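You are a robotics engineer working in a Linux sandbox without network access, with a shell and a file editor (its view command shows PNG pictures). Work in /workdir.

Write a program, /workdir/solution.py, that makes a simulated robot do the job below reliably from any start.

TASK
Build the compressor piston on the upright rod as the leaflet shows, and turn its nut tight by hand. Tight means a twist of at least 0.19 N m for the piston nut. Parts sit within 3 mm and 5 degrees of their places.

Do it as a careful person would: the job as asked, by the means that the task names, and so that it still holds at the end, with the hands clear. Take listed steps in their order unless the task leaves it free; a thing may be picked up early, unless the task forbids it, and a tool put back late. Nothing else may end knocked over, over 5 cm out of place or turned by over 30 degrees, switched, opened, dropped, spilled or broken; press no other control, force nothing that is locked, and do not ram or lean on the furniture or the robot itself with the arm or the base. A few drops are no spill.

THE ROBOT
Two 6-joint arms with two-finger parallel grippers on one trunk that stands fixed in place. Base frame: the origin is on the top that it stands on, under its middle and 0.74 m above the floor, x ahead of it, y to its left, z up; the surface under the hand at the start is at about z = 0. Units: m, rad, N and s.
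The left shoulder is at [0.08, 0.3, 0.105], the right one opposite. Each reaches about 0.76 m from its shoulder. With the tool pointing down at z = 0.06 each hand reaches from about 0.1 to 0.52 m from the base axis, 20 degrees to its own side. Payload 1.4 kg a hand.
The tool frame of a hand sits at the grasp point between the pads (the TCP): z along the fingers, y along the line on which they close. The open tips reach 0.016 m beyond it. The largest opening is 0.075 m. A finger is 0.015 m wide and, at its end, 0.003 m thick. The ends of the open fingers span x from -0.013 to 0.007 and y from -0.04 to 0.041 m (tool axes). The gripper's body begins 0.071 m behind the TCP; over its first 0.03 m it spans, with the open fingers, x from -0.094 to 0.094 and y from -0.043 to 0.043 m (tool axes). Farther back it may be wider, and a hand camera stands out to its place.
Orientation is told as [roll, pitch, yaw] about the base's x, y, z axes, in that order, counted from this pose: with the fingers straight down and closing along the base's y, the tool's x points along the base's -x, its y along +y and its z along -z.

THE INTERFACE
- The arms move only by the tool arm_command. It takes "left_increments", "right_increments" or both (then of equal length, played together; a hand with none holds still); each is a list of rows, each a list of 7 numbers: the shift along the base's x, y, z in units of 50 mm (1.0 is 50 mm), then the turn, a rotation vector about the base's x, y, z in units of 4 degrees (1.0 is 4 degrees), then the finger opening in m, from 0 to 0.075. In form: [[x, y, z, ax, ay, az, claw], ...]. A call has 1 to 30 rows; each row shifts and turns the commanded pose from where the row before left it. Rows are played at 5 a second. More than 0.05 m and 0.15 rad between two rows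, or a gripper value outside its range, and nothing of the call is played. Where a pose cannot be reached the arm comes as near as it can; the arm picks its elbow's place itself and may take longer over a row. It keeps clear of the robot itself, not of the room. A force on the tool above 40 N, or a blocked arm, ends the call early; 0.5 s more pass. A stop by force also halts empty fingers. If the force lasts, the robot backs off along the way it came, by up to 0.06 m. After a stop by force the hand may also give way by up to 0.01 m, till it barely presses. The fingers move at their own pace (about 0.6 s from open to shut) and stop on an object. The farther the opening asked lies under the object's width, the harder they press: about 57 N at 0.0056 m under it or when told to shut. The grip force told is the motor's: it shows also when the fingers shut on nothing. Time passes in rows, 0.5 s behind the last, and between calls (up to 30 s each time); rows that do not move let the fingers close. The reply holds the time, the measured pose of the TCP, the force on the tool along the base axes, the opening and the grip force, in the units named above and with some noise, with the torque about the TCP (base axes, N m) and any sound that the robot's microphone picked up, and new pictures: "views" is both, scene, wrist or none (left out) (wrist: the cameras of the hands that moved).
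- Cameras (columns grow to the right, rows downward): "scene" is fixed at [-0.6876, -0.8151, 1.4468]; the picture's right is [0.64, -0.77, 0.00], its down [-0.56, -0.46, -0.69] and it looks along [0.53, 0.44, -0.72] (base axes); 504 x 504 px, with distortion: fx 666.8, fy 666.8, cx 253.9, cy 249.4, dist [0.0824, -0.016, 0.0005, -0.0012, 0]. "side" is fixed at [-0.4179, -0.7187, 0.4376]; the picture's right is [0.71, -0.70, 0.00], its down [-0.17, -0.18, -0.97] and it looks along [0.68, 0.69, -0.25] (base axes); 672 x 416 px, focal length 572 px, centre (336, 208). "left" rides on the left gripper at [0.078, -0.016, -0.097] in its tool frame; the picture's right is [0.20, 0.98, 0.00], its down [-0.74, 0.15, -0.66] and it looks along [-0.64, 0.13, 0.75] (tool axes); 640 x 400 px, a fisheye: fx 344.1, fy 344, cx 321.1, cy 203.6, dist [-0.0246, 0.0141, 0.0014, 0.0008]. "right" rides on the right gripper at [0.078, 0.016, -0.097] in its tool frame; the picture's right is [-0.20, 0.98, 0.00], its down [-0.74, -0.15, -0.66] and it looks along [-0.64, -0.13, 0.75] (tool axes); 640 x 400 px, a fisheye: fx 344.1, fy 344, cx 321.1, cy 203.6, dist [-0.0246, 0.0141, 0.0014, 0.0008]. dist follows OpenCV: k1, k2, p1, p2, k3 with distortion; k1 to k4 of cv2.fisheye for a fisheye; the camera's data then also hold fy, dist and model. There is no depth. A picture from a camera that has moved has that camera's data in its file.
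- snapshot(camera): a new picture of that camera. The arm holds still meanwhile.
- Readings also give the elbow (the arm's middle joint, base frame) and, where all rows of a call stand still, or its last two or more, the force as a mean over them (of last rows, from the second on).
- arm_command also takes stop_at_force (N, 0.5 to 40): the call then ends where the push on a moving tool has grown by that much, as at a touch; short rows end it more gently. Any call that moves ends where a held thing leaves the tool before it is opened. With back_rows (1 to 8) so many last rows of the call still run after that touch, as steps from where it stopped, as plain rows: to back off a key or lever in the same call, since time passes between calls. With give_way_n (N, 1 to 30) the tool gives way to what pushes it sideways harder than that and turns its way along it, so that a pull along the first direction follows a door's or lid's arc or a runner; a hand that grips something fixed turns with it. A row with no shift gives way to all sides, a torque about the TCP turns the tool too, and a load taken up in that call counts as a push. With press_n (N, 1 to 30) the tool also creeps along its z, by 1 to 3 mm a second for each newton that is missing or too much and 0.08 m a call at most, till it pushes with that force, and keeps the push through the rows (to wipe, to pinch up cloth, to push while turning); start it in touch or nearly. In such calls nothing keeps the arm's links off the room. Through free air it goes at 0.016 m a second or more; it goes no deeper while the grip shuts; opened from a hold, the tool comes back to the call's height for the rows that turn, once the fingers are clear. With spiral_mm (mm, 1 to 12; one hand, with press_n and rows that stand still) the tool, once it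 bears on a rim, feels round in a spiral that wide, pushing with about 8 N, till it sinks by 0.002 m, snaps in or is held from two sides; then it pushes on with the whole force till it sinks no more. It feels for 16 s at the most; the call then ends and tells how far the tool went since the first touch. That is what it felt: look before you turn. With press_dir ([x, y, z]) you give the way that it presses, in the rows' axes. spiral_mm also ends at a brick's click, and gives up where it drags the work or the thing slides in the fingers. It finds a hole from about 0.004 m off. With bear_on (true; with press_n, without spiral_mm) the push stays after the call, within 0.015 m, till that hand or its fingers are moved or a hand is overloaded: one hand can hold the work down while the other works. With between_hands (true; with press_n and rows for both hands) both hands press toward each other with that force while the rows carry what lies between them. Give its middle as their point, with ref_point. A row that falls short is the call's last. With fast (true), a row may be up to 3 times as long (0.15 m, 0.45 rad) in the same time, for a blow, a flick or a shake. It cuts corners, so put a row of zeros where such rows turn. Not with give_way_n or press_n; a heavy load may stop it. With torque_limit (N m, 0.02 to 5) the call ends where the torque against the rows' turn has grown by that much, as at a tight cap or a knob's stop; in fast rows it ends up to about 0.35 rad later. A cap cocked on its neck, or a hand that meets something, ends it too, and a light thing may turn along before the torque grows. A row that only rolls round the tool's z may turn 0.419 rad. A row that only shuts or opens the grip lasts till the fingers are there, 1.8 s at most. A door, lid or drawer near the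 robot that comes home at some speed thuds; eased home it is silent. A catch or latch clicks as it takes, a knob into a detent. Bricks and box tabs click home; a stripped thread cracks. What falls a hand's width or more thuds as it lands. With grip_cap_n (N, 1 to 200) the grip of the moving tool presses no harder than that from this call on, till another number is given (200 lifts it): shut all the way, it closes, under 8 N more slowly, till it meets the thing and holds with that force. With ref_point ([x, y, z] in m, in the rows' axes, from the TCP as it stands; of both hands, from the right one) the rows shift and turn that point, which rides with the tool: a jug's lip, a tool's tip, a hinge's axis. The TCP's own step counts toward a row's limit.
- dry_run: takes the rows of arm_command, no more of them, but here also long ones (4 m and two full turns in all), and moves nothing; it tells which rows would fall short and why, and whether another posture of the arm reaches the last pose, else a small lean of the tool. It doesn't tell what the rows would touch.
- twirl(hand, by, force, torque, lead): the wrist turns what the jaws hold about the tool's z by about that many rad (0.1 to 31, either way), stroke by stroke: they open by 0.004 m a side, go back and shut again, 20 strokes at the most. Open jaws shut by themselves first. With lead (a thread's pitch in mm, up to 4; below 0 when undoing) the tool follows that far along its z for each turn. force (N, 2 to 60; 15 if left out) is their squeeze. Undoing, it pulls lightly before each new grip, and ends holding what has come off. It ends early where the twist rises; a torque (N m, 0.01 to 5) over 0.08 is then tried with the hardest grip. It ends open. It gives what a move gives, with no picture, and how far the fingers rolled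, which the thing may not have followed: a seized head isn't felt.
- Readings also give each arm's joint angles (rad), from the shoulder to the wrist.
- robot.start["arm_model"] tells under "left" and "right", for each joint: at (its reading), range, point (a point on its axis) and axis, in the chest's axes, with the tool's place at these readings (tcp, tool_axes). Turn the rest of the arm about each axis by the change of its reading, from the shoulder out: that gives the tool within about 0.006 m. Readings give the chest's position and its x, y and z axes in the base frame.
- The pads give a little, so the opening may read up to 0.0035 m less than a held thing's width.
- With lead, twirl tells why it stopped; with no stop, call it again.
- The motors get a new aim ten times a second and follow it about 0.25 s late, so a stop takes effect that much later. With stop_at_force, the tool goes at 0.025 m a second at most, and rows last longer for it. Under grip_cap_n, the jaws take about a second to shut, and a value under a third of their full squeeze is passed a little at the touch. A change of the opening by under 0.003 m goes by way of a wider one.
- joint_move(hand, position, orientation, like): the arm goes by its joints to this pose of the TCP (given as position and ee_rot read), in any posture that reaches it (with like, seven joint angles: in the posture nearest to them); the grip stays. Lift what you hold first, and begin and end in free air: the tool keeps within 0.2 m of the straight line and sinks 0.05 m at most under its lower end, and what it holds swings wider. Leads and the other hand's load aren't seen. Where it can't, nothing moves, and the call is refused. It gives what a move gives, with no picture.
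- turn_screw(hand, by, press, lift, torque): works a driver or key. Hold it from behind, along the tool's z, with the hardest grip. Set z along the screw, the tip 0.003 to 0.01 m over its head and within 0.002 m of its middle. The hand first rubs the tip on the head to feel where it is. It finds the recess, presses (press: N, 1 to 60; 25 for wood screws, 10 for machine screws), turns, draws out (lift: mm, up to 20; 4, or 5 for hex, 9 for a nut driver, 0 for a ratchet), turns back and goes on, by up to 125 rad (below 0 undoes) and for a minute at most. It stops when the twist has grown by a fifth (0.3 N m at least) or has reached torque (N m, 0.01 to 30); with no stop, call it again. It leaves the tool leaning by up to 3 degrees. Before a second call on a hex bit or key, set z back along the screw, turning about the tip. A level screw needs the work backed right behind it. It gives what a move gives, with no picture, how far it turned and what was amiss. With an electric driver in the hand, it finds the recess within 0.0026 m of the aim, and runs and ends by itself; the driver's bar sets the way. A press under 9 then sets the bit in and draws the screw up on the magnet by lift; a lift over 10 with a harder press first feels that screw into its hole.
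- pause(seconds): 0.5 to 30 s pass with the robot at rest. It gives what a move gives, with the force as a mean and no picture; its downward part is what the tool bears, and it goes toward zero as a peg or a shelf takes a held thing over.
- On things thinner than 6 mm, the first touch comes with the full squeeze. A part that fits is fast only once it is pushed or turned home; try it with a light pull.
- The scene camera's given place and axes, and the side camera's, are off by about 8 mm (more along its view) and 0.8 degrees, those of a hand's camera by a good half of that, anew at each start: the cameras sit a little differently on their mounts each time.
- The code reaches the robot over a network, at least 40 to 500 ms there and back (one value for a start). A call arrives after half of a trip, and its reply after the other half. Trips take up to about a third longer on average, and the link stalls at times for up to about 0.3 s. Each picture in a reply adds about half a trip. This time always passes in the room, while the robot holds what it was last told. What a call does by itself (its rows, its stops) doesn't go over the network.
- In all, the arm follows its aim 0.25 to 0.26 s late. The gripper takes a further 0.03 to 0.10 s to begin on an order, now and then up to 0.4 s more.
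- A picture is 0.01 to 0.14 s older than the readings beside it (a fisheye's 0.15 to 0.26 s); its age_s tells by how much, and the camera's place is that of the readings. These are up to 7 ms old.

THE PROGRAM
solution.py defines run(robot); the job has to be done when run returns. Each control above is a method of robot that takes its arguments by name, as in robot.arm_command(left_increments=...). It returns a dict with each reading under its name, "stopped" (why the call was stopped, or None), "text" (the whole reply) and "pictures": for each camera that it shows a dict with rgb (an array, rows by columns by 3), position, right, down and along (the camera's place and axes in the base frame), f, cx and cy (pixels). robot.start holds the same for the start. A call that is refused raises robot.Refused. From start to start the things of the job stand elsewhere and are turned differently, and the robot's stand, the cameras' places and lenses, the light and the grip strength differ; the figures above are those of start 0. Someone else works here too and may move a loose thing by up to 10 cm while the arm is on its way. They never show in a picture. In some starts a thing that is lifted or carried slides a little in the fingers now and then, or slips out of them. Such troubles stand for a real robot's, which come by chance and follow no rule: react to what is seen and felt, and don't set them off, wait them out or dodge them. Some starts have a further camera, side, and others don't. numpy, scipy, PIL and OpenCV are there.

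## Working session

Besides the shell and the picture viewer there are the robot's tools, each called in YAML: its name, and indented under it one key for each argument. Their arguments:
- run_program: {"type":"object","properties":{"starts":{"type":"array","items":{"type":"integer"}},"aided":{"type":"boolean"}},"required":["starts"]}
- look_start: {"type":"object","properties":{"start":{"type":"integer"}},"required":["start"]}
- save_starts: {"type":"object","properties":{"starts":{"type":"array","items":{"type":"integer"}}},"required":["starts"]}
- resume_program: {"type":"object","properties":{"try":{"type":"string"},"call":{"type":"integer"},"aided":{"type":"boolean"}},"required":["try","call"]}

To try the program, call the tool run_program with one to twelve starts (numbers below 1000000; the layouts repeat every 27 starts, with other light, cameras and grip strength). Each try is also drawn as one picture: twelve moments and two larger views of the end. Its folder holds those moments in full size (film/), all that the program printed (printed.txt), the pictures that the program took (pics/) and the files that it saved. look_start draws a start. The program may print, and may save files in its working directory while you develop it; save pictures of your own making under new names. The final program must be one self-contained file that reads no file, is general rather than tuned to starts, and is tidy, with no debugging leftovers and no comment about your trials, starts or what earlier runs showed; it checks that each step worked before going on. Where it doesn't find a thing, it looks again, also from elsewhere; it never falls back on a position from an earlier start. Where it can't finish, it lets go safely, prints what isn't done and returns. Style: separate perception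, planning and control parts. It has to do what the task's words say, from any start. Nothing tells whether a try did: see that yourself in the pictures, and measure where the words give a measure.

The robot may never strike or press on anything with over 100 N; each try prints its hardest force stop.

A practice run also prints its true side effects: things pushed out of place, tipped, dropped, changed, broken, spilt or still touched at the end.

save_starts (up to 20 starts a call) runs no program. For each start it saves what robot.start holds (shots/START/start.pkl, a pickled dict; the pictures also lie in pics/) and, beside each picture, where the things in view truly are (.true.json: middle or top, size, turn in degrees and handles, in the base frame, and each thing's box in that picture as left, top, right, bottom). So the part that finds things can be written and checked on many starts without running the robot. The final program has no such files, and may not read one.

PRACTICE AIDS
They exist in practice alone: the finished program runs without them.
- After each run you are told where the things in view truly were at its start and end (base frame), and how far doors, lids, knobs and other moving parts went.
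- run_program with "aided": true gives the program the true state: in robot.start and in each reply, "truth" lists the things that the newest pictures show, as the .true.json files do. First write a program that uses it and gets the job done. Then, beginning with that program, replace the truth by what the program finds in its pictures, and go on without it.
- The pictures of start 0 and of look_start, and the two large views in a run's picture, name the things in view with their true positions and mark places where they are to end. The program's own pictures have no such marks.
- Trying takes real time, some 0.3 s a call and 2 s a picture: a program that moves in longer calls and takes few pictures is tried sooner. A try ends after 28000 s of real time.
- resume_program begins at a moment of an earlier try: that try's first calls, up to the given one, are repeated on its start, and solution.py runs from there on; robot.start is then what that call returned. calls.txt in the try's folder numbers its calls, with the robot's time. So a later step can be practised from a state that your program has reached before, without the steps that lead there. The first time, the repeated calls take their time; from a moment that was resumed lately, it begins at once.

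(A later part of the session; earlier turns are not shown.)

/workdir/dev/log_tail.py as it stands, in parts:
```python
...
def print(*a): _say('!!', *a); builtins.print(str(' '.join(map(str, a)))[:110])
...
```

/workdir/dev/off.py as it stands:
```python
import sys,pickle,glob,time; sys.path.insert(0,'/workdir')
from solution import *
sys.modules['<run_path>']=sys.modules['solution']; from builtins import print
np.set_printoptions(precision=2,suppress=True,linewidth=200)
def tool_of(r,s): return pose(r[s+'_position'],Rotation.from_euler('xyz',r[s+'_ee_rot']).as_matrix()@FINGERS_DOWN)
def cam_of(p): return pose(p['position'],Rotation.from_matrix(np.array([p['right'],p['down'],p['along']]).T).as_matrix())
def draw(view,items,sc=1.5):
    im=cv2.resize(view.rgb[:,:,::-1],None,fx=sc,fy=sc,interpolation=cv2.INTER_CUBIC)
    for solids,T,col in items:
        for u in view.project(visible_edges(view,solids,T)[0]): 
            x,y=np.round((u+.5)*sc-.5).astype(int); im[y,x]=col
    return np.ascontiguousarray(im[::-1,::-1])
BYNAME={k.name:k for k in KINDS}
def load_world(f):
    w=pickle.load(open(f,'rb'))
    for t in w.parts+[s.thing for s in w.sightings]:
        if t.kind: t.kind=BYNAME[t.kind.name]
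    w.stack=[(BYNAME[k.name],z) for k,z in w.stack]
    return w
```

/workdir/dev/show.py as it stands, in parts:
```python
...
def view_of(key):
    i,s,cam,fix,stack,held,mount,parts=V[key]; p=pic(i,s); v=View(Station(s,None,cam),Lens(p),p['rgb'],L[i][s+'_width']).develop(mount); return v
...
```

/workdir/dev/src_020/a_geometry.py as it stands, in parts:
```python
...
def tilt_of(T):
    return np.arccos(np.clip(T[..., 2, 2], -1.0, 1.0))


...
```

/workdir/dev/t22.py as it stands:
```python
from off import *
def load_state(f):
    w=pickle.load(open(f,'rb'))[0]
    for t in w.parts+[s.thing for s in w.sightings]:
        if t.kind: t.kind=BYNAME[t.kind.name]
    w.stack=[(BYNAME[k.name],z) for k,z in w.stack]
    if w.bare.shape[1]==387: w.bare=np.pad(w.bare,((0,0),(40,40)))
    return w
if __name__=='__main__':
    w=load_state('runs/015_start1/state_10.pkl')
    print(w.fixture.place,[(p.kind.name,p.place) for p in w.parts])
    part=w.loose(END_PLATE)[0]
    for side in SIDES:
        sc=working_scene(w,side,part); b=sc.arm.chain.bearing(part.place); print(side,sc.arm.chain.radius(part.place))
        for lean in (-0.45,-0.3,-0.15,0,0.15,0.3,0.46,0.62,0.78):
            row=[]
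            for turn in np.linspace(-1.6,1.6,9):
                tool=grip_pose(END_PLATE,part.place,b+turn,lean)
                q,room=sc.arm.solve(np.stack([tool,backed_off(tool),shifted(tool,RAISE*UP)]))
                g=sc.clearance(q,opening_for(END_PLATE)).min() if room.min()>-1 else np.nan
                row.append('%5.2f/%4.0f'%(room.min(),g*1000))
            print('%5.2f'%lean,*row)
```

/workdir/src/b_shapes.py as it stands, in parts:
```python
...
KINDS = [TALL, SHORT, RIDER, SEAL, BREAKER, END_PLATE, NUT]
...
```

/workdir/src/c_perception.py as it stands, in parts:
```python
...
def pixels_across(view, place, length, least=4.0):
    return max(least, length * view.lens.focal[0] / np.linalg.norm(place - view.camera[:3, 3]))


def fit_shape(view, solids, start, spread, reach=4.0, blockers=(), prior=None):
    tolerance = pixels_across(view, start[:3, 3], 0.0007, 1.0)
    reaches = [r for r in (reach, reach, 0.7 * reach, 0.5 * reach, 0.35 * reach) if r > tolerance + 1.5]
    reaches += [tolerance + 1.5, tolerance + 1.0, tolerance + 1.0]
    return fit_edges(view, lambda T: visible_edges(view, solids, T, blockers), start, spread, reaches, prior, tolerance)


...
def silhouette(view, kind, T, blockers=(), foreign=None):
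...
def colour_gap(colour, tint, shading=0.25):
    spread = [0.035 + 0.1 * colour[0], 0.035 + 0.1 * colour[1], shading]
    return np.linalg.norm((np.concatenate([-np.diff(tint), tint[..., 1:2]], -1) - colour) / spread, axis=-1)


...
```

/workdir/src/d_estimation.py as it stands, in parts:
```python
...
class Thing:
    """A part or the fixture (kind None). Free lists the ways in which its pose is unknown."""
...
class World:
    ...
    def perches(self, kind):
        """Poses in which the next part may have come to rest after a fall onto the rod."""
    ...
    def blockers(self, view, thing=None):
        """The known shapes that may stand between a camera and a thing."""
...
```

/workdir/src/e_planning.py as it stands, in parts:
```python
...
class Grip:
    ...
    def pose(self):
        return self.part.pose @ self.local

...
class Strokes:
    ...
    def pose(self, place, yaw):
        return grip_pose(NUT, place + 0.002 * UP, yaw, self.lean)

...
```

View /workdir/dev/t.png

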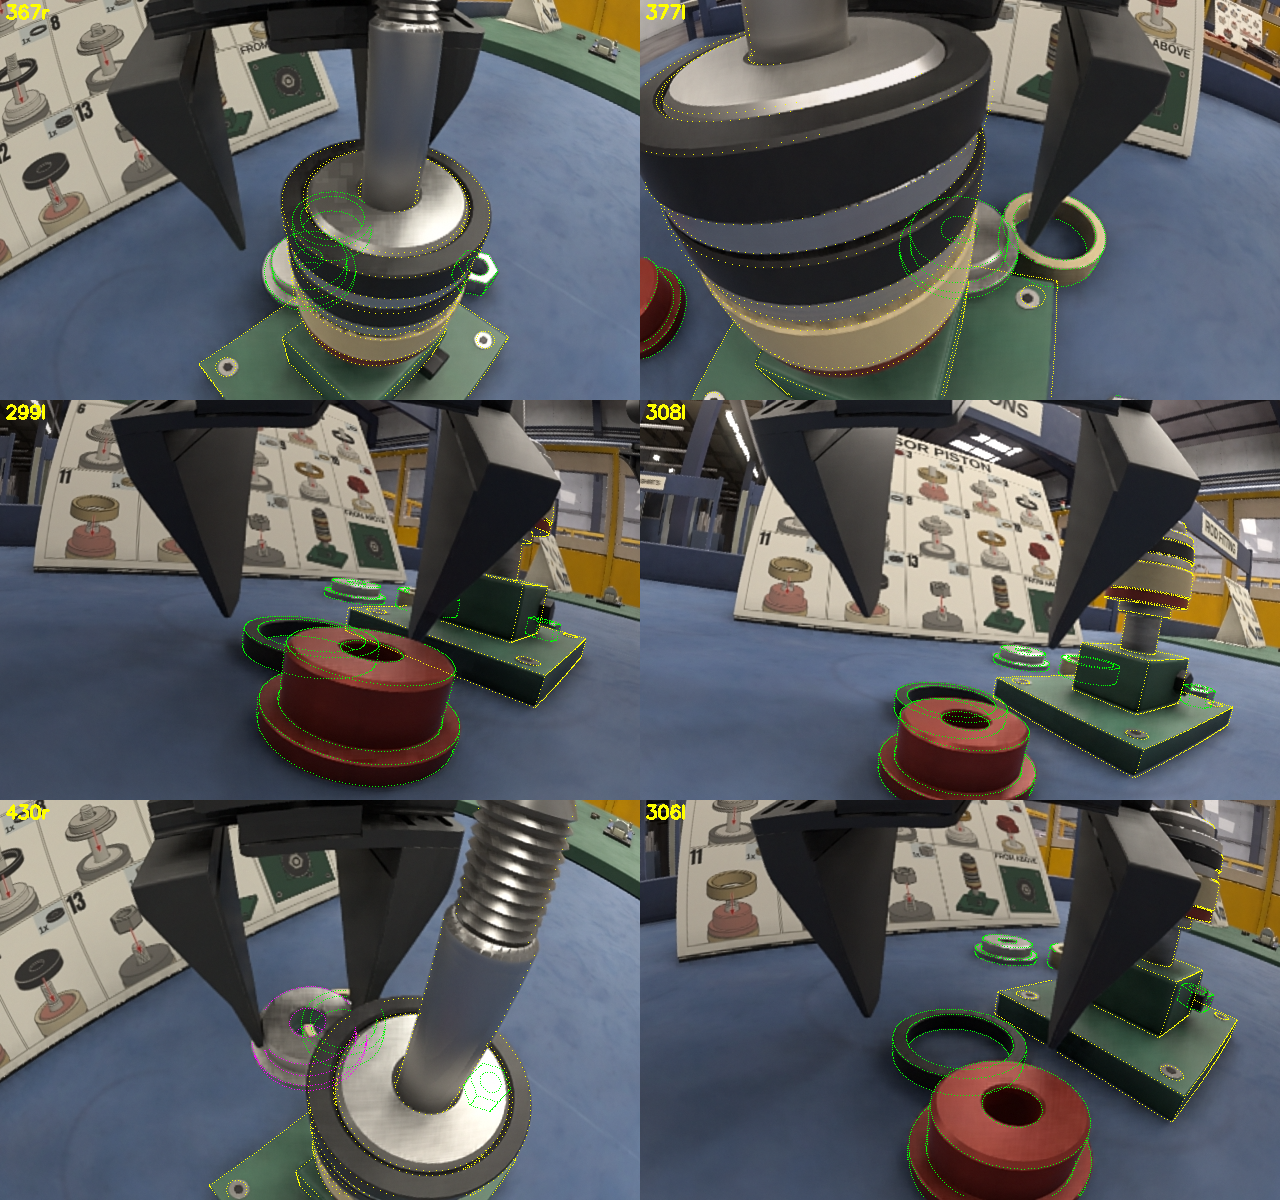

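```bash
cd /workdir && grep -nE "^(DROP|STRAY|!!|HAND_OVER|PICK|INSTALL|LOOK_AT)" runs/021_start9/dev.txt | cut -c1-160 | awk '/DROP breaker/{f=1} f' | head -14; grep -n -A14 "DROP breaker" runs/021_start9/dev.txt | cut -c1-160; echo; grep -nE "^(DROP|STRAY|!!|HAND_OVER|PICK|INSTALL)" runs/021_start13/dev.txt | cut -c1-160 | tail -22;  grep -nE -B8 "no clear way" runs/021_start1[23]/dev.txt | cut -c1-180
```

```text
520:DROP breaker ring 10/10 stack 7 t 855 -> (array([332.,   8., 126.]), array([ -2.6,   7.8, 126. ]), 24)
521:!! breaker ring: it is not gripped as it should be: the fingers are 0 mm apart
527:LOOK_AT [334.7   0.2 145.9]
531:LOOK_AT [360.  50.   0.]
535:LOOK_AT [360. -50.   0.]
540:LOOK_AT [260.  50.   0.]
544:LOOK_AT [260. -50.   0.]
549:LOOK_AT [460. -50.   0.]
554:LOOK_AT [ 360. -150.    0.]
558:LOOK_AT [160.  50.   0.]
563:LOOK_AT [460. 150.   0.]
567:LOOK_AT [160. 150.   0.]
571:LOOK_AT [ 160. -150.    0.]
576:LOOK_AT [560.  50.   0.]
520:DROP breaker ring 10/10 stack 7 t 855 -> (array([332.,   8., 126.]), array([ -2.6,   7.8, 126. ]), 24)
521-!! breaker ring: it is not gripped as it should be: the fingers are 0 mm apart
522-EMPTY_HANDS 
523-LET_GO 
524-  #333 t856 l F[0 0 0] Tz-0.07 w74.9 lag[-1  2 -2 -1  1  1]  
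525-  #334 t858 l F[-1  0 -2] Tz0.02 w74.9 lag[-1  1 -1 -4 -3  1]  
526-SEARCH 
527-LOOK_AT [334.7   0.2 145.9]
528-  #335 t859 l F[2 0 1] Tz-0.02 w74.9 lag[0 0 1 3 2 0]  
529-  #336 t860 l F[ 0 -1  0] Tz0.00 w74.9 lag[-1  0 -1  6  4 -1] pic 
530-   view found 1 fix shift [0.6 0.7 0.2]
531-LOOK_AT [360.  50.   0.]
532-  #337 t877 l F[0 0 0] Tz-0.02 w74.9 lag[  0  -1   1  -6 -15  -5]  
533-  #338 t878 l F[0 0 1] Tz0.00 w74.9 lag[  0  -1   1  -4 -14  -5] pic 
534-   view found 3 fix shift [-0.1 -0.5  0.1]

438:INSTALL short carrier after call 264
440:PICK short carrier right at [189.1 150.8   0. ] tilt 0 w 40 lean 0.38 yaw 1.29 score -0.3
480:INSTALL sealing ring after call 291
482:PICK sealing ring right at [ 362.7 -127.8    0. ] tilt 0 w 52 lean 0.54 yaw 1.92 score -1.4
487:!! sealing ring: it is no longer where it was
495:STRAY sealing ring [ 346.2 -115.8   15.3] rel [ 11.3 -57.9  11.3] tilt 2 TRUE [ 347. -108.   12.] tilt 180
502:PICK sealing ring right at [ 345.  -116.2   13. ] tilt 2 w 52 lean 0.62 yaw 1.32 score 19.6
507:!! sealing ring: there is no room for the fingers after all
511:PICK sealing ring right at [ 345.3 -116.3   12.6] tilt 0 w 52 lean 0.54 yaw 1.84 score 19.2
527:!! sealing ring: it has to be laid flat first
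544:PICK sealing ring right at [ 405.5 -193.5    0. ] tilt 0 w 52 lean 0.38 yaw 0.30 score -0.3
579:INSTALL short carrier after call 339
581:PICK short carrier right at [ 364.8 -377.8    0. ] tilt 0 w 40 lean 0.38 yaw -0.25 score -0.3
619:INSTALL breaker ring after call 364
621:PICK breaker ring right at [522.7 -31.3   0. ] tilt 0 w 52 lean 0.38 yaw 0.13 score -0.3
623:!! breaker ring: there is no clear way for the right arm
627:PICK breaker ring left at [522.7 -31.3   0. ] tilt 0 w 52 lean 0.54 yaw -0.62 score -0.4
667:INSTALL tall carrier after call 388
669:!! tall carrier: there is no way to take it as it seems to lie
683:STRAY tall carrier [627.7 163.2   9.4] rel [292.8 221.1  19.4] tilt 178 TRUE [618. 180.   3.] tilt 180
701:STRAY tall carrier [635.9 161.9   6.6] rel [300.9 219.8  16.6] tilt 178 TRUE [618. 180.   3.] tilt 180
1022:!! Not done, as time cap. Still to be mounted or tightened: tall carrier, rider band, end plate, piston nut
runs/021_start12/dev.txt-561-  #349 t970 r F[-1 -1  0] Tz-0.02 w75.0 lag[ 1 -8 -1 -2 -3 -7] pic 
runs/021_start12/dev.txt-562-   view found 2 fix shift [ 0.3  1.3 -0.7]
runs/021_start12/dev.txt-563-LOOK_AT [60. 50.  0.]
runs/021_start12/dev.txt-564-  #350 t980 r F[ 0 -1  1] Tz0.04 w75.0 lag[ 3 -3  1  3 -6  3]  
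runs/021_start12/dev.txt-565-  #351 t981 r F[0 0 0] Tz0.00 w75.0 lag[ 3 -3  1  3 -6  4] pic 
runs/021_start12/dev.txt-566-   view found 2 fix shift [ 0.2 -0.4  1.1] NEW tall carrier [ -27.2 -137.8]
runs/021_start12/dev.txt-567-SEARCH 
runs/021_start12/dev.txt-568-PICK tall carrier right at [ -27.2 -137.8    0. ] tilt 0 w 40 lean 0.46 yaw 1.46 score -0.5
runs/021_start12/dev.txt:569:!! tall carrier: there is no clear way for the right arm
runs/021_start12/dev.txt-570-EMPTY_HANDS 
runs/021_start12/dev.txt-571-SEARCH 
runs/021_start12/dev.txt-572-SEARCH 
runs/021_start12/dev.txt-573-PICK tall carrier right at [ -27.2 -137.8    0. ] tilt 0 w 40 lean 0.46 yaw 2.86 score -0.5
runs/021_start12/dev.txt:574:!! tall carrier: there is no clear way for the right arm
runs/021_start12/dev.txt-575-EMPTY_HANDS 
runs/021_start12/dev.txt-576-SEARCH 
runs/021_start12/dev.txt-577-SEARCH 
runs/021_start12/dev.txt-578-PICK tall carrier right at [ -27.2 -137.8    0. ] tilt 0 w 40 lean 0.54 yaw 0.86 score -0.8
runs/021_start12/dev.txt:579:!! tall carrier: there is no clear way for the right arm
runs/021_start12/dev.txt-580-EMPTY_HANDS 
runs/021_start12/dev.txt-581-SEARCH 
runs/021_start12/dev.txt-582-SEARCH 
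runs/021_start12/dev.txt-583-PICK tall carrier right at [ -27.2 -137.8    0. ] tilt 0 w 40 lean 0.70 yaw -3.02 score -0.9
runs/021_start12/dev.txt:584:!! tall carrier: there is no clear way for the right arm
runs/021_start12/dev.txt-585-EMPTY_HANDS 
runs/021_start12/dev.txt-586-SEARCH 
runs/021_start12/dev.txt-587-SEARCH 
runs/021_start12/dev.txt-588-PICK tall carrier right at [ -27.2 -137.8    0. ] tilt 0 w 40 lean 0.84 yaw 1.46 score -0.8
runs/021_start12/dev.txt:589:!! tall carrier: there is no clear way for the right arm
--
runs/021_start13/dev.txt-615-  #363 t1028 r F[1 0 0] Tz-0.01 w74.6 lag[-1  1 -3 -8  2  3]  
runs/021_start13/dev.txt-616-   aloft r sup 0.78 seen 0.93 moved [-0.4 -0.4  1.2] [ 0.2 -1. ]
runs/021_start13/dev.txt-617-   aloft l sup 0.80 seen 0.92 moved [ 0.7  1.1 -1.1] [-2.5  2.5]
runs/021_start13/dev.txt-618-   #364 TRI [  0.5   0.3 112.6] [-1.5  0.4] moved [ 0.5  0.3 -0. ] chi [ 5.5  0.9 12.6  6.5] TRUE [335.  -50.   99.3] tilt 0
runs/021_start13/dev.txt-619-INSTALL breaker ring after call 364
runs/021_start13/dev.txt-620-SEARCH 
runs/021_start13/dev.txt-621-PICK breaker ring right at [522.7 -31.3   0. ] tilt 0 w 52 lean 0.38 yaw 0.13 score -0.3
runs/021_start13/dev.txt-622-  #365 t1038 l F[0 0 1] Tz0.01 w74.5 lag[-2  0 -2  3  5 -1]  
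runs/021_start13/dev.txt:623:!! breaker ring: there is no clear way for the right arm
```

```bash
cd /workdir && grep -nE "^(DROP|STRAY|!!|HAND_OVER|PICK|INSTALL)|NEW|GONE" runs/021_start13/dev.txt | cut -c1-170 | head -44; echo;  grep -nE "^(DROP|STRAY|!!|HAND_OVER|PICK|INSTALL)|NEW|GONE" runs/021_start12/dev.txt | cut -c1-170 | awk '$0+0>400' | grep -v "no clear way" | head -30
```

```text
4:INSTALL tall carrier after call 8
6:PICK tall carrier right at [352.3  69.4   0. ] tilt 0 w 40 lean 0.84 yaw 0.90 score -1.1
25:DROP tall carrier 7/8 stack 0 t 79 -> (array([618., 180.,  13.]), array([279.5, 241.7,  13. ]), 180)
26:!! tall carrier: it is not gripped as it should be: the fingers are 0 mm apart
135:STRAY tall carrier [625.3 165.5  12.1] rel [290.2 223.7  22.1] tilt 177 TRUE [618. 180.   3.] tilt 180
143:PICK tall carrier left at [424.1 -22.1   0. ] tilt 0 w 40 lean 0.84 yaw -1.12 score -1.7
192:INSTALL rider band after call 117
194:PICK rider band right at [ 437.9 -160.8    0. ] tilt 0 w 52 lean 0.78 yaw 0.35 score -1.4
212:DROP rider band 6/9 stack 1 t 453 -> (array([ 505., -125.,    7.]), array([171.1, -63.9,   7. ]), 180)
213:!! rider band: it is not gripped as it should be: the fingers are 0 mm apart
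222:   view found 8 fix shift [0.  0.1 0. ] NEW rider band [ 503.6 -137.3]
224:PICK rider band left at [465.8  67.    0. ] tilt 0 w 52 lean 0.78 yaw -0.52 score -1.4
274:INSTALL short carrier after call 166
276:PICK short carrier left at [ 212.6 -174.     0. ] tilt 0 w 40 lean 0.78 yaw -1.26 score -0.6
295:DROP short carrier 5/9 stack 2 t 557 -> (array([220., -96.,   7.]), array([-114.3,  -40.1,    7. ]), 0)
296:!! short carrier: it is not gripped as it should be: the fingers are 0 mm apart
312:   view found 3 fix shift [ 0.3  0.2 -0.3] NEW short carrier [ 219.3 -100.1]
314:PICK short carrier left at [ 219.3 -100.1    0. ] tilt 0 w 40 lean 0.78 yaw -1.19 score -0.6
356:INSTALL sealing ring after call 217
358:PICK sealing ring left at [ 364.2 -268.7    0. ] tilt 0 w 52 lean 0.78 yaw -1.08 score -0.6
376:DROP sealing ring 6/9 stack 3 t 672 -> (array([ 347., -108.,   16.]), array([ 13. , -49.9,  16. ]), 180)
377:!! sealing ring: it is not gripped as it should be: the fingers are 0 mm apart
397:   view found 4 fix shift [-0.1  0.2  0. ] NEW sealing ring [ 362.6 -128. ]
399:PICK sealing ring left at [295.9 149.5   0. ] tilt 0 w 52 lean 0.78 yaw -0.57 score -0.6
438:INSTALL short carrier after call 264
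440:PICK short carrier right at [189.1 150.8   0. ] tilt 0 w 40 lean 0.38 yaw 1.29 score -0.3
480:INSTALL sealing ring after call 291
482:PICK sealing ring right at [ 362.7 -127.8    0. ] tilt 0 w 52 lean 0.54 yaw 1.92 score -1.4
487:!! sealing ring: it is no longer where it was
495:STRAY sealing ring [ 346.2 -115.8   15.3] rel [ 11.3 -57.9  11.3] tilt 2 TRUE [ 347. -108.   12.] tilt 180
502:PICK sealing ring right at [ 345.  -116.2   13. ] tilt 2 w 52 lean 0.62 yaw 1.32 score 19.6
507:!! sealing ring: there is no room for the fingers after all
511:PICK sealing ring right at [ 345.3 -116.3   12.6] tilt 0 w 52 lean 0.54 yaw 1.84 score 19.2
527:!! sealing ring: it has to be laid flat first
544:PICK sealing ring right at [ 405.5 -193.5    0. ] tilt 0 w 52 lean 0.38 yaw 0.30 score -0.3
579:INSTALL short carrier after call 339
581:PICK short carrier right at [ 364.8 -377.8    0. ] tilt 0 w 40 lean 0.38 yaw -0.25 score -0.3
619:INSTALL breaker ring after call 364
621:PICK breaker ring right at [522.7 -31.3   0. ] tilt 0 w 52 lean 0.38 yaw 0.13 score -0.3
623:!! breaker ring: there is no clear way for the right arm
627:PICK breaker ring left at [522.7 -31.3   0. ] tilt 0 w 52 lean 0.54 yaw -0.62 score -0.4
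667:INSTALL tall carrier after call 388
669:!! tall carrier: there is no way to take it as it seems to lie
683:STRAY tall carrier [627.7 163.2   9.4] rel [292.8 221.1  19.4] tilt 178 TRUE [618. 180.   3.] tilt 180

426:INSTALL breaker ring after call 264
428:PICK breaker ring left at [392.5  27.5   0. ] tilt 0 w 52 lean 0.38 yaw -0.89 score -0.3
450:DROP breaker ring 7/10 stack 7 t 757 -> (array([379.,  62.,   4.]), array([100.4,  14.1,   4. ]), 180)
451:!! breaker ring: it is not gripped as it should be: the fingers are 0 mm apart
460:   view found 3 fix shift [-0.4  0.3 -0.2] NEW breaker ring [371.8  59.6]
462:PICK breaker ring left at [371.8  59.6   0. ] tilt 0 w 52 lean 0.30 yaw 0.54 score -1.1
497:INSTALL tall carrier after call 309
499:PICK tall carrier left at [148.5  56.7   0. ] tilt 0 w 40 lean 0.38 yaw -1.22 score -0.3
521:DROP tall carrier 8/8 stack 8 t 879 -> (array([ -18., -137.,   10.]), array([-295.4, -187.4,   10. ]), 0)
522:!! tall carrier: it is not gripped as it should be: the fingers are 0 mm apart
566:   view found 2 fix shift [ 0.2 -0.4  1.1] NEW tall carrier [ -27.2 -137.8]
568:PICK tall carrier right at [ -27.2 -137.8    0. ] tilt 0 w 40 lean 0.46 yaw 1.46 score -0.5
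573:PICK tall carrier right at [ -27.2 -137.8    0. ] tilt 0 w 40 lean 0.46 yaw 2.86 score -0.5
578:PICK tall carrier right at [ -27.2 -137.8    0. ] tilt 0 w 40 lean 0.54 yaw 0.86 score -0.8
583:PICK tall carrier right at [ -27.2 -137.8    0. ] tilt 0 w 40 lean 0.70 yaw -3.02 score -0.9
588:PICK tall carrier right at [ -27.2 -137.8    0. ] tilt 0 w 40 lean 0.84 yaw 1.46 score -0.8
593:PICK tall carrier left at [ -27.2 -137.8    0. ] tilt 0 w 40 lean 0.84 yaw -2.97 score -1.5
634:INSTALL rider band after call 378
636:PICK rider band left at [203.1 349.2   0. ] tilt 0 w 52 lean 0.38 yaw -0.67 score -0.6
674:INSTALL end plate after call 403
676:PICK end plate left at [419.3 169.5   0. ] tilt 0 w 50 lean 0.38 yaw -0.35 score -0.3
697:DROP end plate 7/11 stack 10 t 1176 -> (array([407.,  31.,   5.]), array([128.8, -16.6,   5. ]), 180)
698:!! end plate: it is not gripped as it should be: the fingers are 0 mm apart
707:   view found 2 fix shift [ 0.2 -0.3 -0.3] NEW end plate [399.5  28.2]
709:PICK end plate right at [399.5  28.2   0. ] tilt 0 w 50 lean 0.46 yaw 0.77 score -0.4
748:INSTALL piston nut after call 451
750:PICK piston nut right at [ 485.9 -228.5    0. ] tilt 0 w 24 lean 0.46 yaw -0.28 score -0.4
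```

```bash
cd /workdir && export OMP_NUM_THREADS=1 && sed -n 130,142p runs/021_start13/dev.txt | cut -c1-150; sed -n 676,704p runs/021_start13/dev.txt | cut -c1-150; cat dev/t38.py dev/t35.py; grep -n STRAY -B4 runs/021_start9/dev.txt | tail -24 | cut -c1-150
```

```text
  #82 t347 l F[-2  0 -2] Tz-0.02 w75.1 lag[-4 -1 -1  4  7 -4]  
  #83 t348 l F[0 0 0] Tz-0.01 w75.1 lag[-4 -1 -1  3  5 -4] pic 
   view found 2  shift [-0.7 -1.3 -0.5]
   aloft l sup 0.73 seen 0.78 moved [ 0.7 -0.1 -0.4] [0.1 0.3]
   aloft l sup 0.53 seen 0.91 moved [-4.9  6.3  2.7] [-5.7 -1.1]
STRAY tall carrier [625.3 165.5  12.1] rel [290.2 223.7  22.1] tilt 177 TRUE [618. 180.   3.] tilt 180
LOOK_AT [625.3 165.5  12.1]
  #84 t357 l F[-1  1  0] Tz0.06 w75.1 lag[-2  2  2 11 -1  9]  
  #85 t358 l F[ 0 -1  0] Tz0.00 w75.1 lag[-2  2  3  9 -3  9] pic 
   aloft l sup 0.80 seen 1.00 moved [-0.8 -1.4  1. ] [-0.4  0.4]
   aloft l sup 0.52 seen 1.00 moved [  6.7  -5.8 -13.8] [ 4.5 -5. ]
   view found 2  shift [ 0.4  1.3 -0.6]
SEARCH 
   view found 0  shift [ 0. -0.  0.]
LOOK_AT [560. 250.   0.]
  #392 t1119 l F[ 3 -1  1] Tz0.03 w74.7 lag[-1  3 -5 12 -2  7]  
  #393 t1120 l F[2 1 0] Tz0.00 w74.7 lag[-1  3 -5 13  0  7] pic 
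   view found 0  shift [0. 0. 0.]
   aloft l sup 0.80 seen 1.00 moved [ 0.5 -0.4 -0.4] [ 0.2 -0. ]
   aloft l sup 0.58 seen 1.00 moved [-3.3  4.6 -3.8] [ 4.6 -4.9]
STRAY tall carrier [627.7 163.2   9.4] rel [292.8 221.1  19.4] tilt 178 TRUE [618. 180.   3.] tilt 180
LOOK_AT [627.7 163.2   9.4]
  #394 t1132 l F[ 0 -1 -1] Tz-0.01 w74.7 lag[ 0  1 -2  4 -2 -6]  
  #395 t1138 r F[-4 -2 -2] Tz-0.04 w74.6 lag[-1 -2  2  2  2 -5]  
  #396 t1139 r F[-1 -1  0] Tz-0.01 w74.6 lag[-2  0  3  6 -2  1] pic 
   aloft None r
   view found 0  shift [-0. -0.  0.]
LOOK_AT [560.  50.   0.]
  #397 t1154 r F[2 2 1] Tz0.02 w74.6 lag[-2  1 -5  0  3 -5]  
  #398 t1154 r F[0 0 0] Tz-0.02 w74.6 lag[-2  1 -5  0  3 -6] pic 
   view found 0  shift [-0. -0. -0.]
LOOK_AT [460. 250.   0.]
  #399 t1165 r F[-1  0 -1] Tz0.00 w74.6 lag[ 1  0  1 -4 -3 12]  
  #400 t1168 l F[1 0 1] Tz-0.01 w74.7 lag[-2  1 -1  5 -8  0]  
  #401 t1169 l F[0 0 0] Tz-0.03 w74.7 lag[-2  1 -1  5 -8  0] pic 
   view found 0  shift [-0.  0.  0.]
   aloft l sup 0.80 seen 0.67 moved [ 0.1 -0.  -0. ] [ 0.  -0.1]
   aloft l sup 0.54 seen 0.63 moved [ 3.8 -2.5  1.8] [ 6.1 -3.9]
STRAY tall carrier [635.9 161.9   6.6] rel [300.9 219.8  16.6] tilt 178 TRUE [618. 180.   3.] tilt 180
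LOOK_AT [635.9 161.9   6.6]
  #402 t1178 l F[ 1 -1  2] Tz-0.05 w74.7 lag[-1  3 -2  2  0 -2]  
  #403 t1179 l F[1 1 0] Tz-0.03 w74.7 lag[-2  1 -2  2  0 -4] pic 
from t22 import *
for f,kind,c,axes in (('runs/020_start8/state_9.pkl',RIDER,[0.520,-0.068,0.027],tipped(np.pi/2,0.5)),('runs/020_start4/state_11.pkl',NUT,[0.3255,0.0035,0.024],tipped(np.pi/2,0.2)),
   ('runs/020_start18/state_11.pkl',NUT,[0.348,-0.003,0.168],tipped(np.pi/2,1.0)),('runs/020_start3/state_6.pkl',SHORT,[0.545,0.09,0.0067],np.eye(3))):
    w=load_state(f); w.parts=[p for p in w.parts if p.kind is not kind]; part=Thing(kind,pose(np.array(c)-kind.height/2*axes[:,2],axes)); w.parts.append(part)
    if kind is SHORT: part.laid_flat()
    t0=time.time(); gs=plan_grips(w,kind,[]); print(f,len(gs),'%.1fs'%(time.time()-t0))
    for g in gs[:2]:
        hold=kind.way_up(inverse(g.local),-UP); sc=working_scene(w,g.side,part); p=plan_set_down(sc,kind,g.width,hold)
        tool=p and carrying(resting_frame(kind,g.width,hold),*p)
        print('  ',g.side,'w %.0f'%(g.width*1000),g.pose[:3,2],g.pose[:3,1],'%.1f'%g.score,'righting %.2f'%righting(hold).magnitude(),p and (tool[:3,3],tool[:3,2],tool[:3,1],(tool@hold)[:3,2]))
# stray finder on logged views: t35.py run state kind key...
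import sys
args=sys.argv[1:]; sys.argv=['x',args[0]]
from show import *
from t22 import load_state
w=load_state(args[0]+'/state_%s.pkl'%args[1]); kind=[k for k in KINDS if k.name.startswith(args[2])][0]; ims=[]
for key in args[3:]:
    v=view_of(key); w.fixture.pose=V[key][3]; w.parts=[Thing(BYNAME[k],T) for k,T in V[key][7] if k!=kind.name]; w.note_bare_table(v); t0=time.time()
    fs=w.find_strays(v,kind)
    print(key,'%.1fs'%(time.time()-t0),len(fs),*['%s tilt %.0f sup %.2f sc %.1f |'%(np.round(kind.middle(f.fit.pose)*1000),np.degrees(tilt_of(f.fit.pose)),f.fit.support,f.score) for f in fs[:3]])
    im=draw(v,[(kind.solids,f.fit.pose,(0,255,0)) for f in fs[:1]],1.0); m=unexplained(v,kind,w.fixture.pose,w.known_regions(v))[1][::-1,::-1]
    ims.append(np.hstack([im,(m[...,None]*[255,255,255]).astype(np.uint8)]))
cv2.imwrite('dev/t.png',cv2.resize(np.vstack(ims[:4]),None,fx=0.8,fy=0.8,interpolation=cv2.INTER_AREA))
415-  #268 t684 l F[0 0 0] Tz0.00 w75.0 lag[ 0  0  1  1 -3 -2] pic 
416-   view found 1 fix shift [0.4 0.6 0.2]
417-   aloft l sup 0.71 seen 1.00 moved [-0.1  0.   0.1] [-0.  0.]
418-   aloft None l
419:STRAY short carrier [429.5  45.8   8.7] rel [94.5 45.8 15.4] tilt 179 TRUE [432.   44.    0.4] tilt 180
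--
668-  #420 t1309 l F[-3 -1 -1] Tz0.01 w74.9 lag[-3  3 -2  1  0 10]  
669-  #421 t1310 l F[0 0 1] Tz0.01 w74.9 lag[-3  2 -1  1  0 10] pic 
670-   view found 0  shift [ 0. -0.  0.]
671-   aloft l sup 0.76 seen 0.78 moved [-5.4  2.2 -5. ] [0.1 0.3]
672:STRAY breaker ring [652.4 656.3  21.4] rel [315.4 656.1  18.2] tilt 35 TRUE [332.   8. 122.] tilt 24
--
775-  #479 t1537 r F[ 0 -1  1] Tz-0.03 w74.6 lag[ -1  -1   1  -4  -6 -10]  
776-  #480 t1538 r F[0 0 0] Tz-0.05 w74.6 lag[ -1  -1   1  -4  -6 -10] pic 
777-   view found 0  shift [-0. -0. -0.]
778-   aloft r sup 0.78 seen 1.00 moved [-0.  0.  0.] [ 0. -0.]
779:STRAY breaker ring [ 564.  -669.3   15.1] rel [ 227.1 -669.5   11.7] tilt 32 TRUE [332.   8. 122.] tilt 24
--
841-  #516 t1737 r F[0 0 0] Tz0.02 w74.6 lag[  0  -2   2   1  -8 -10]  
842-  #517 t1738 r F[ 0 -1  0] Tz0.03 w74.6 lag[ 1 -2  1  1 -8 -8] pic 
843-   view found 3 fix shift [ 0.1 -0.6  0.2]
844-   aloft r sup 0.96 seen 0.58 moved [ 0.  -0.1 -0.1] [-0.1  0.3]
845:STRAY breaker ring [333.6  13.4 123.5] rel [ -0.5  11.6 119.9] tilt 25 TRUE [332.   8. 122.] tilt 24
```

```bash
cd /workdir && export OMP_NUM_THREADS=1 && PYTHONPATH=dev:$PYTHONPATH python dev/show.py runs/021_start13 85 396 && cp dev/t.png dev/t1.png && PYTHONPATH=dev:$PYTHONPATH python dev/show.py runs/021_start9 336 517 && python -c "
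import cv2,numpy as np
cv2.imwrite('dev/t.png',np.vstack([cv2.imread('dev/t1.png'),cv2.imread('dev/t.png')]))"
```

```text
(no output)
```

View /workdir/dev/t.png

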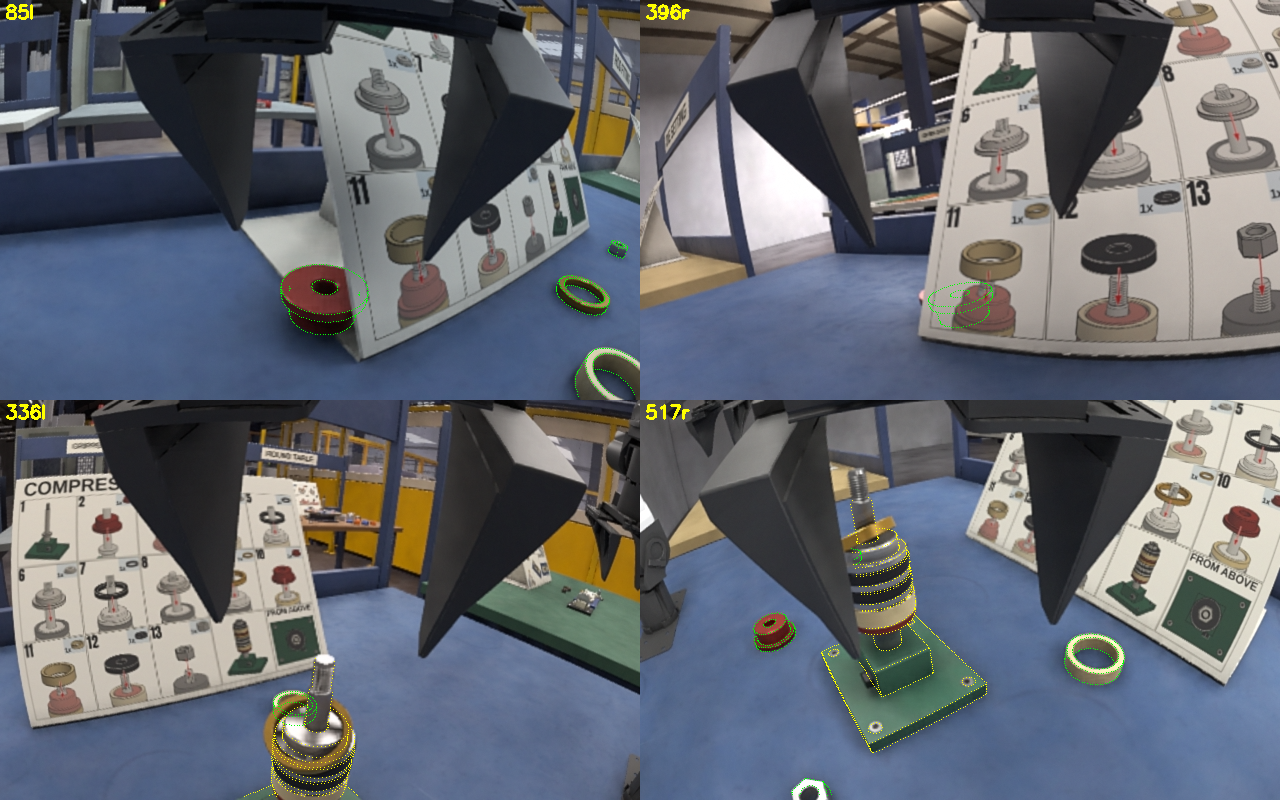

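```bash
cd /workdir && export OMP_NUM_THREADS=1 && cat > dev/t39.py <<'E'
import sys
args=sys.argv[1:]; sys.argv=['x',args[0]]
from show import *
from t22 import load_state
w=load_state(args[0]+'/state_%s.pkl'%args[1]); kind=[k for k in KINDS if k.name.startswith(args[2])][0]
for key in args[3:]:
    v=view_of(key); w.fixture.pose=V[key][3]; w.parts=[Thing(BYNAME[k],T) for k,T in V[key][7] if k!=kind.name]
    out=[]
    for start in w.perches(kind):
        bl=w.blockers(v); fit=fit_shape(v, kind.solids, start, [0.004]*3+[0.12]*3, pixels_across(v,start[:3,3],0.003), bl)
        if fit:
            o=silhouette(v,kind,fit.pose,bl); out.append((fit.support,fit.seen,o.inside,colour_gap(kind.colour,o.tint,0.6),np.degrees(tilt_of(fit.pose)),*((fit.pose[:3,3]-w.fixture.place)*1000)))
    print(key); print(np.array(sorted(out,reverse=True)[:5]))
E
PYTHONPATH=dev:$PYTHONPATH python dev/t39.py runs/021_start9 7 breaker 336l 517r; sed -n 531,560p runs/021_start9/dev.txt | grep pic | cut -c1-40
```

```text
336l
[[  0.67   0.88   1.     1.35  19.46  -1.03   6.13 121.84]
 [  0.62   0.38   0.98   1.03  31.25   4.19  -2.11 113.11]
 [  0.59   0.8    0.9    0.77   8.15  -2.16   1.06 117.8 ]
 [  0.57   0.89   0.95   1.81  19.44  -8.72   9.62 121.78]
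 [  0.55   0.83   1.     1.22   7.89   2.6    2.29 119.11]]
517r
[[  0.95   0.58   1.     1.23  25.25  -0.47  11.64 119.87]
 [  0.94   0.47   1.     1.09  21.78  -0.3   13.62 120.56]
 [  0.86   0.39   1.     1.17  21.69  -7.04   9.65 120.94]
 [  0.84   0.35   1.     1.    21.85  -8.78   8.94 120.89]
 [  0.56   0.46   0.8    2.31   1.41  -0.92  -0.58 117.49]]
  #338 t878 l F[0 0 1] Tz0.00 w74.9 lag[
  #341 t903 r F[0 0 1] Tz-0.02 w74.6 lag
  #343 t912 r F[-2  1  0] Tz0.01 w74.6 l
  #347 t930 l F[0 0 0] Tz0.00 w74.9 lag[
  #351 t959 r F[0 0 0] Tz-0.02 w74.6 lag
  #353 t969 r F[0 0 0] Tz0.06 w74.6 lag[
```

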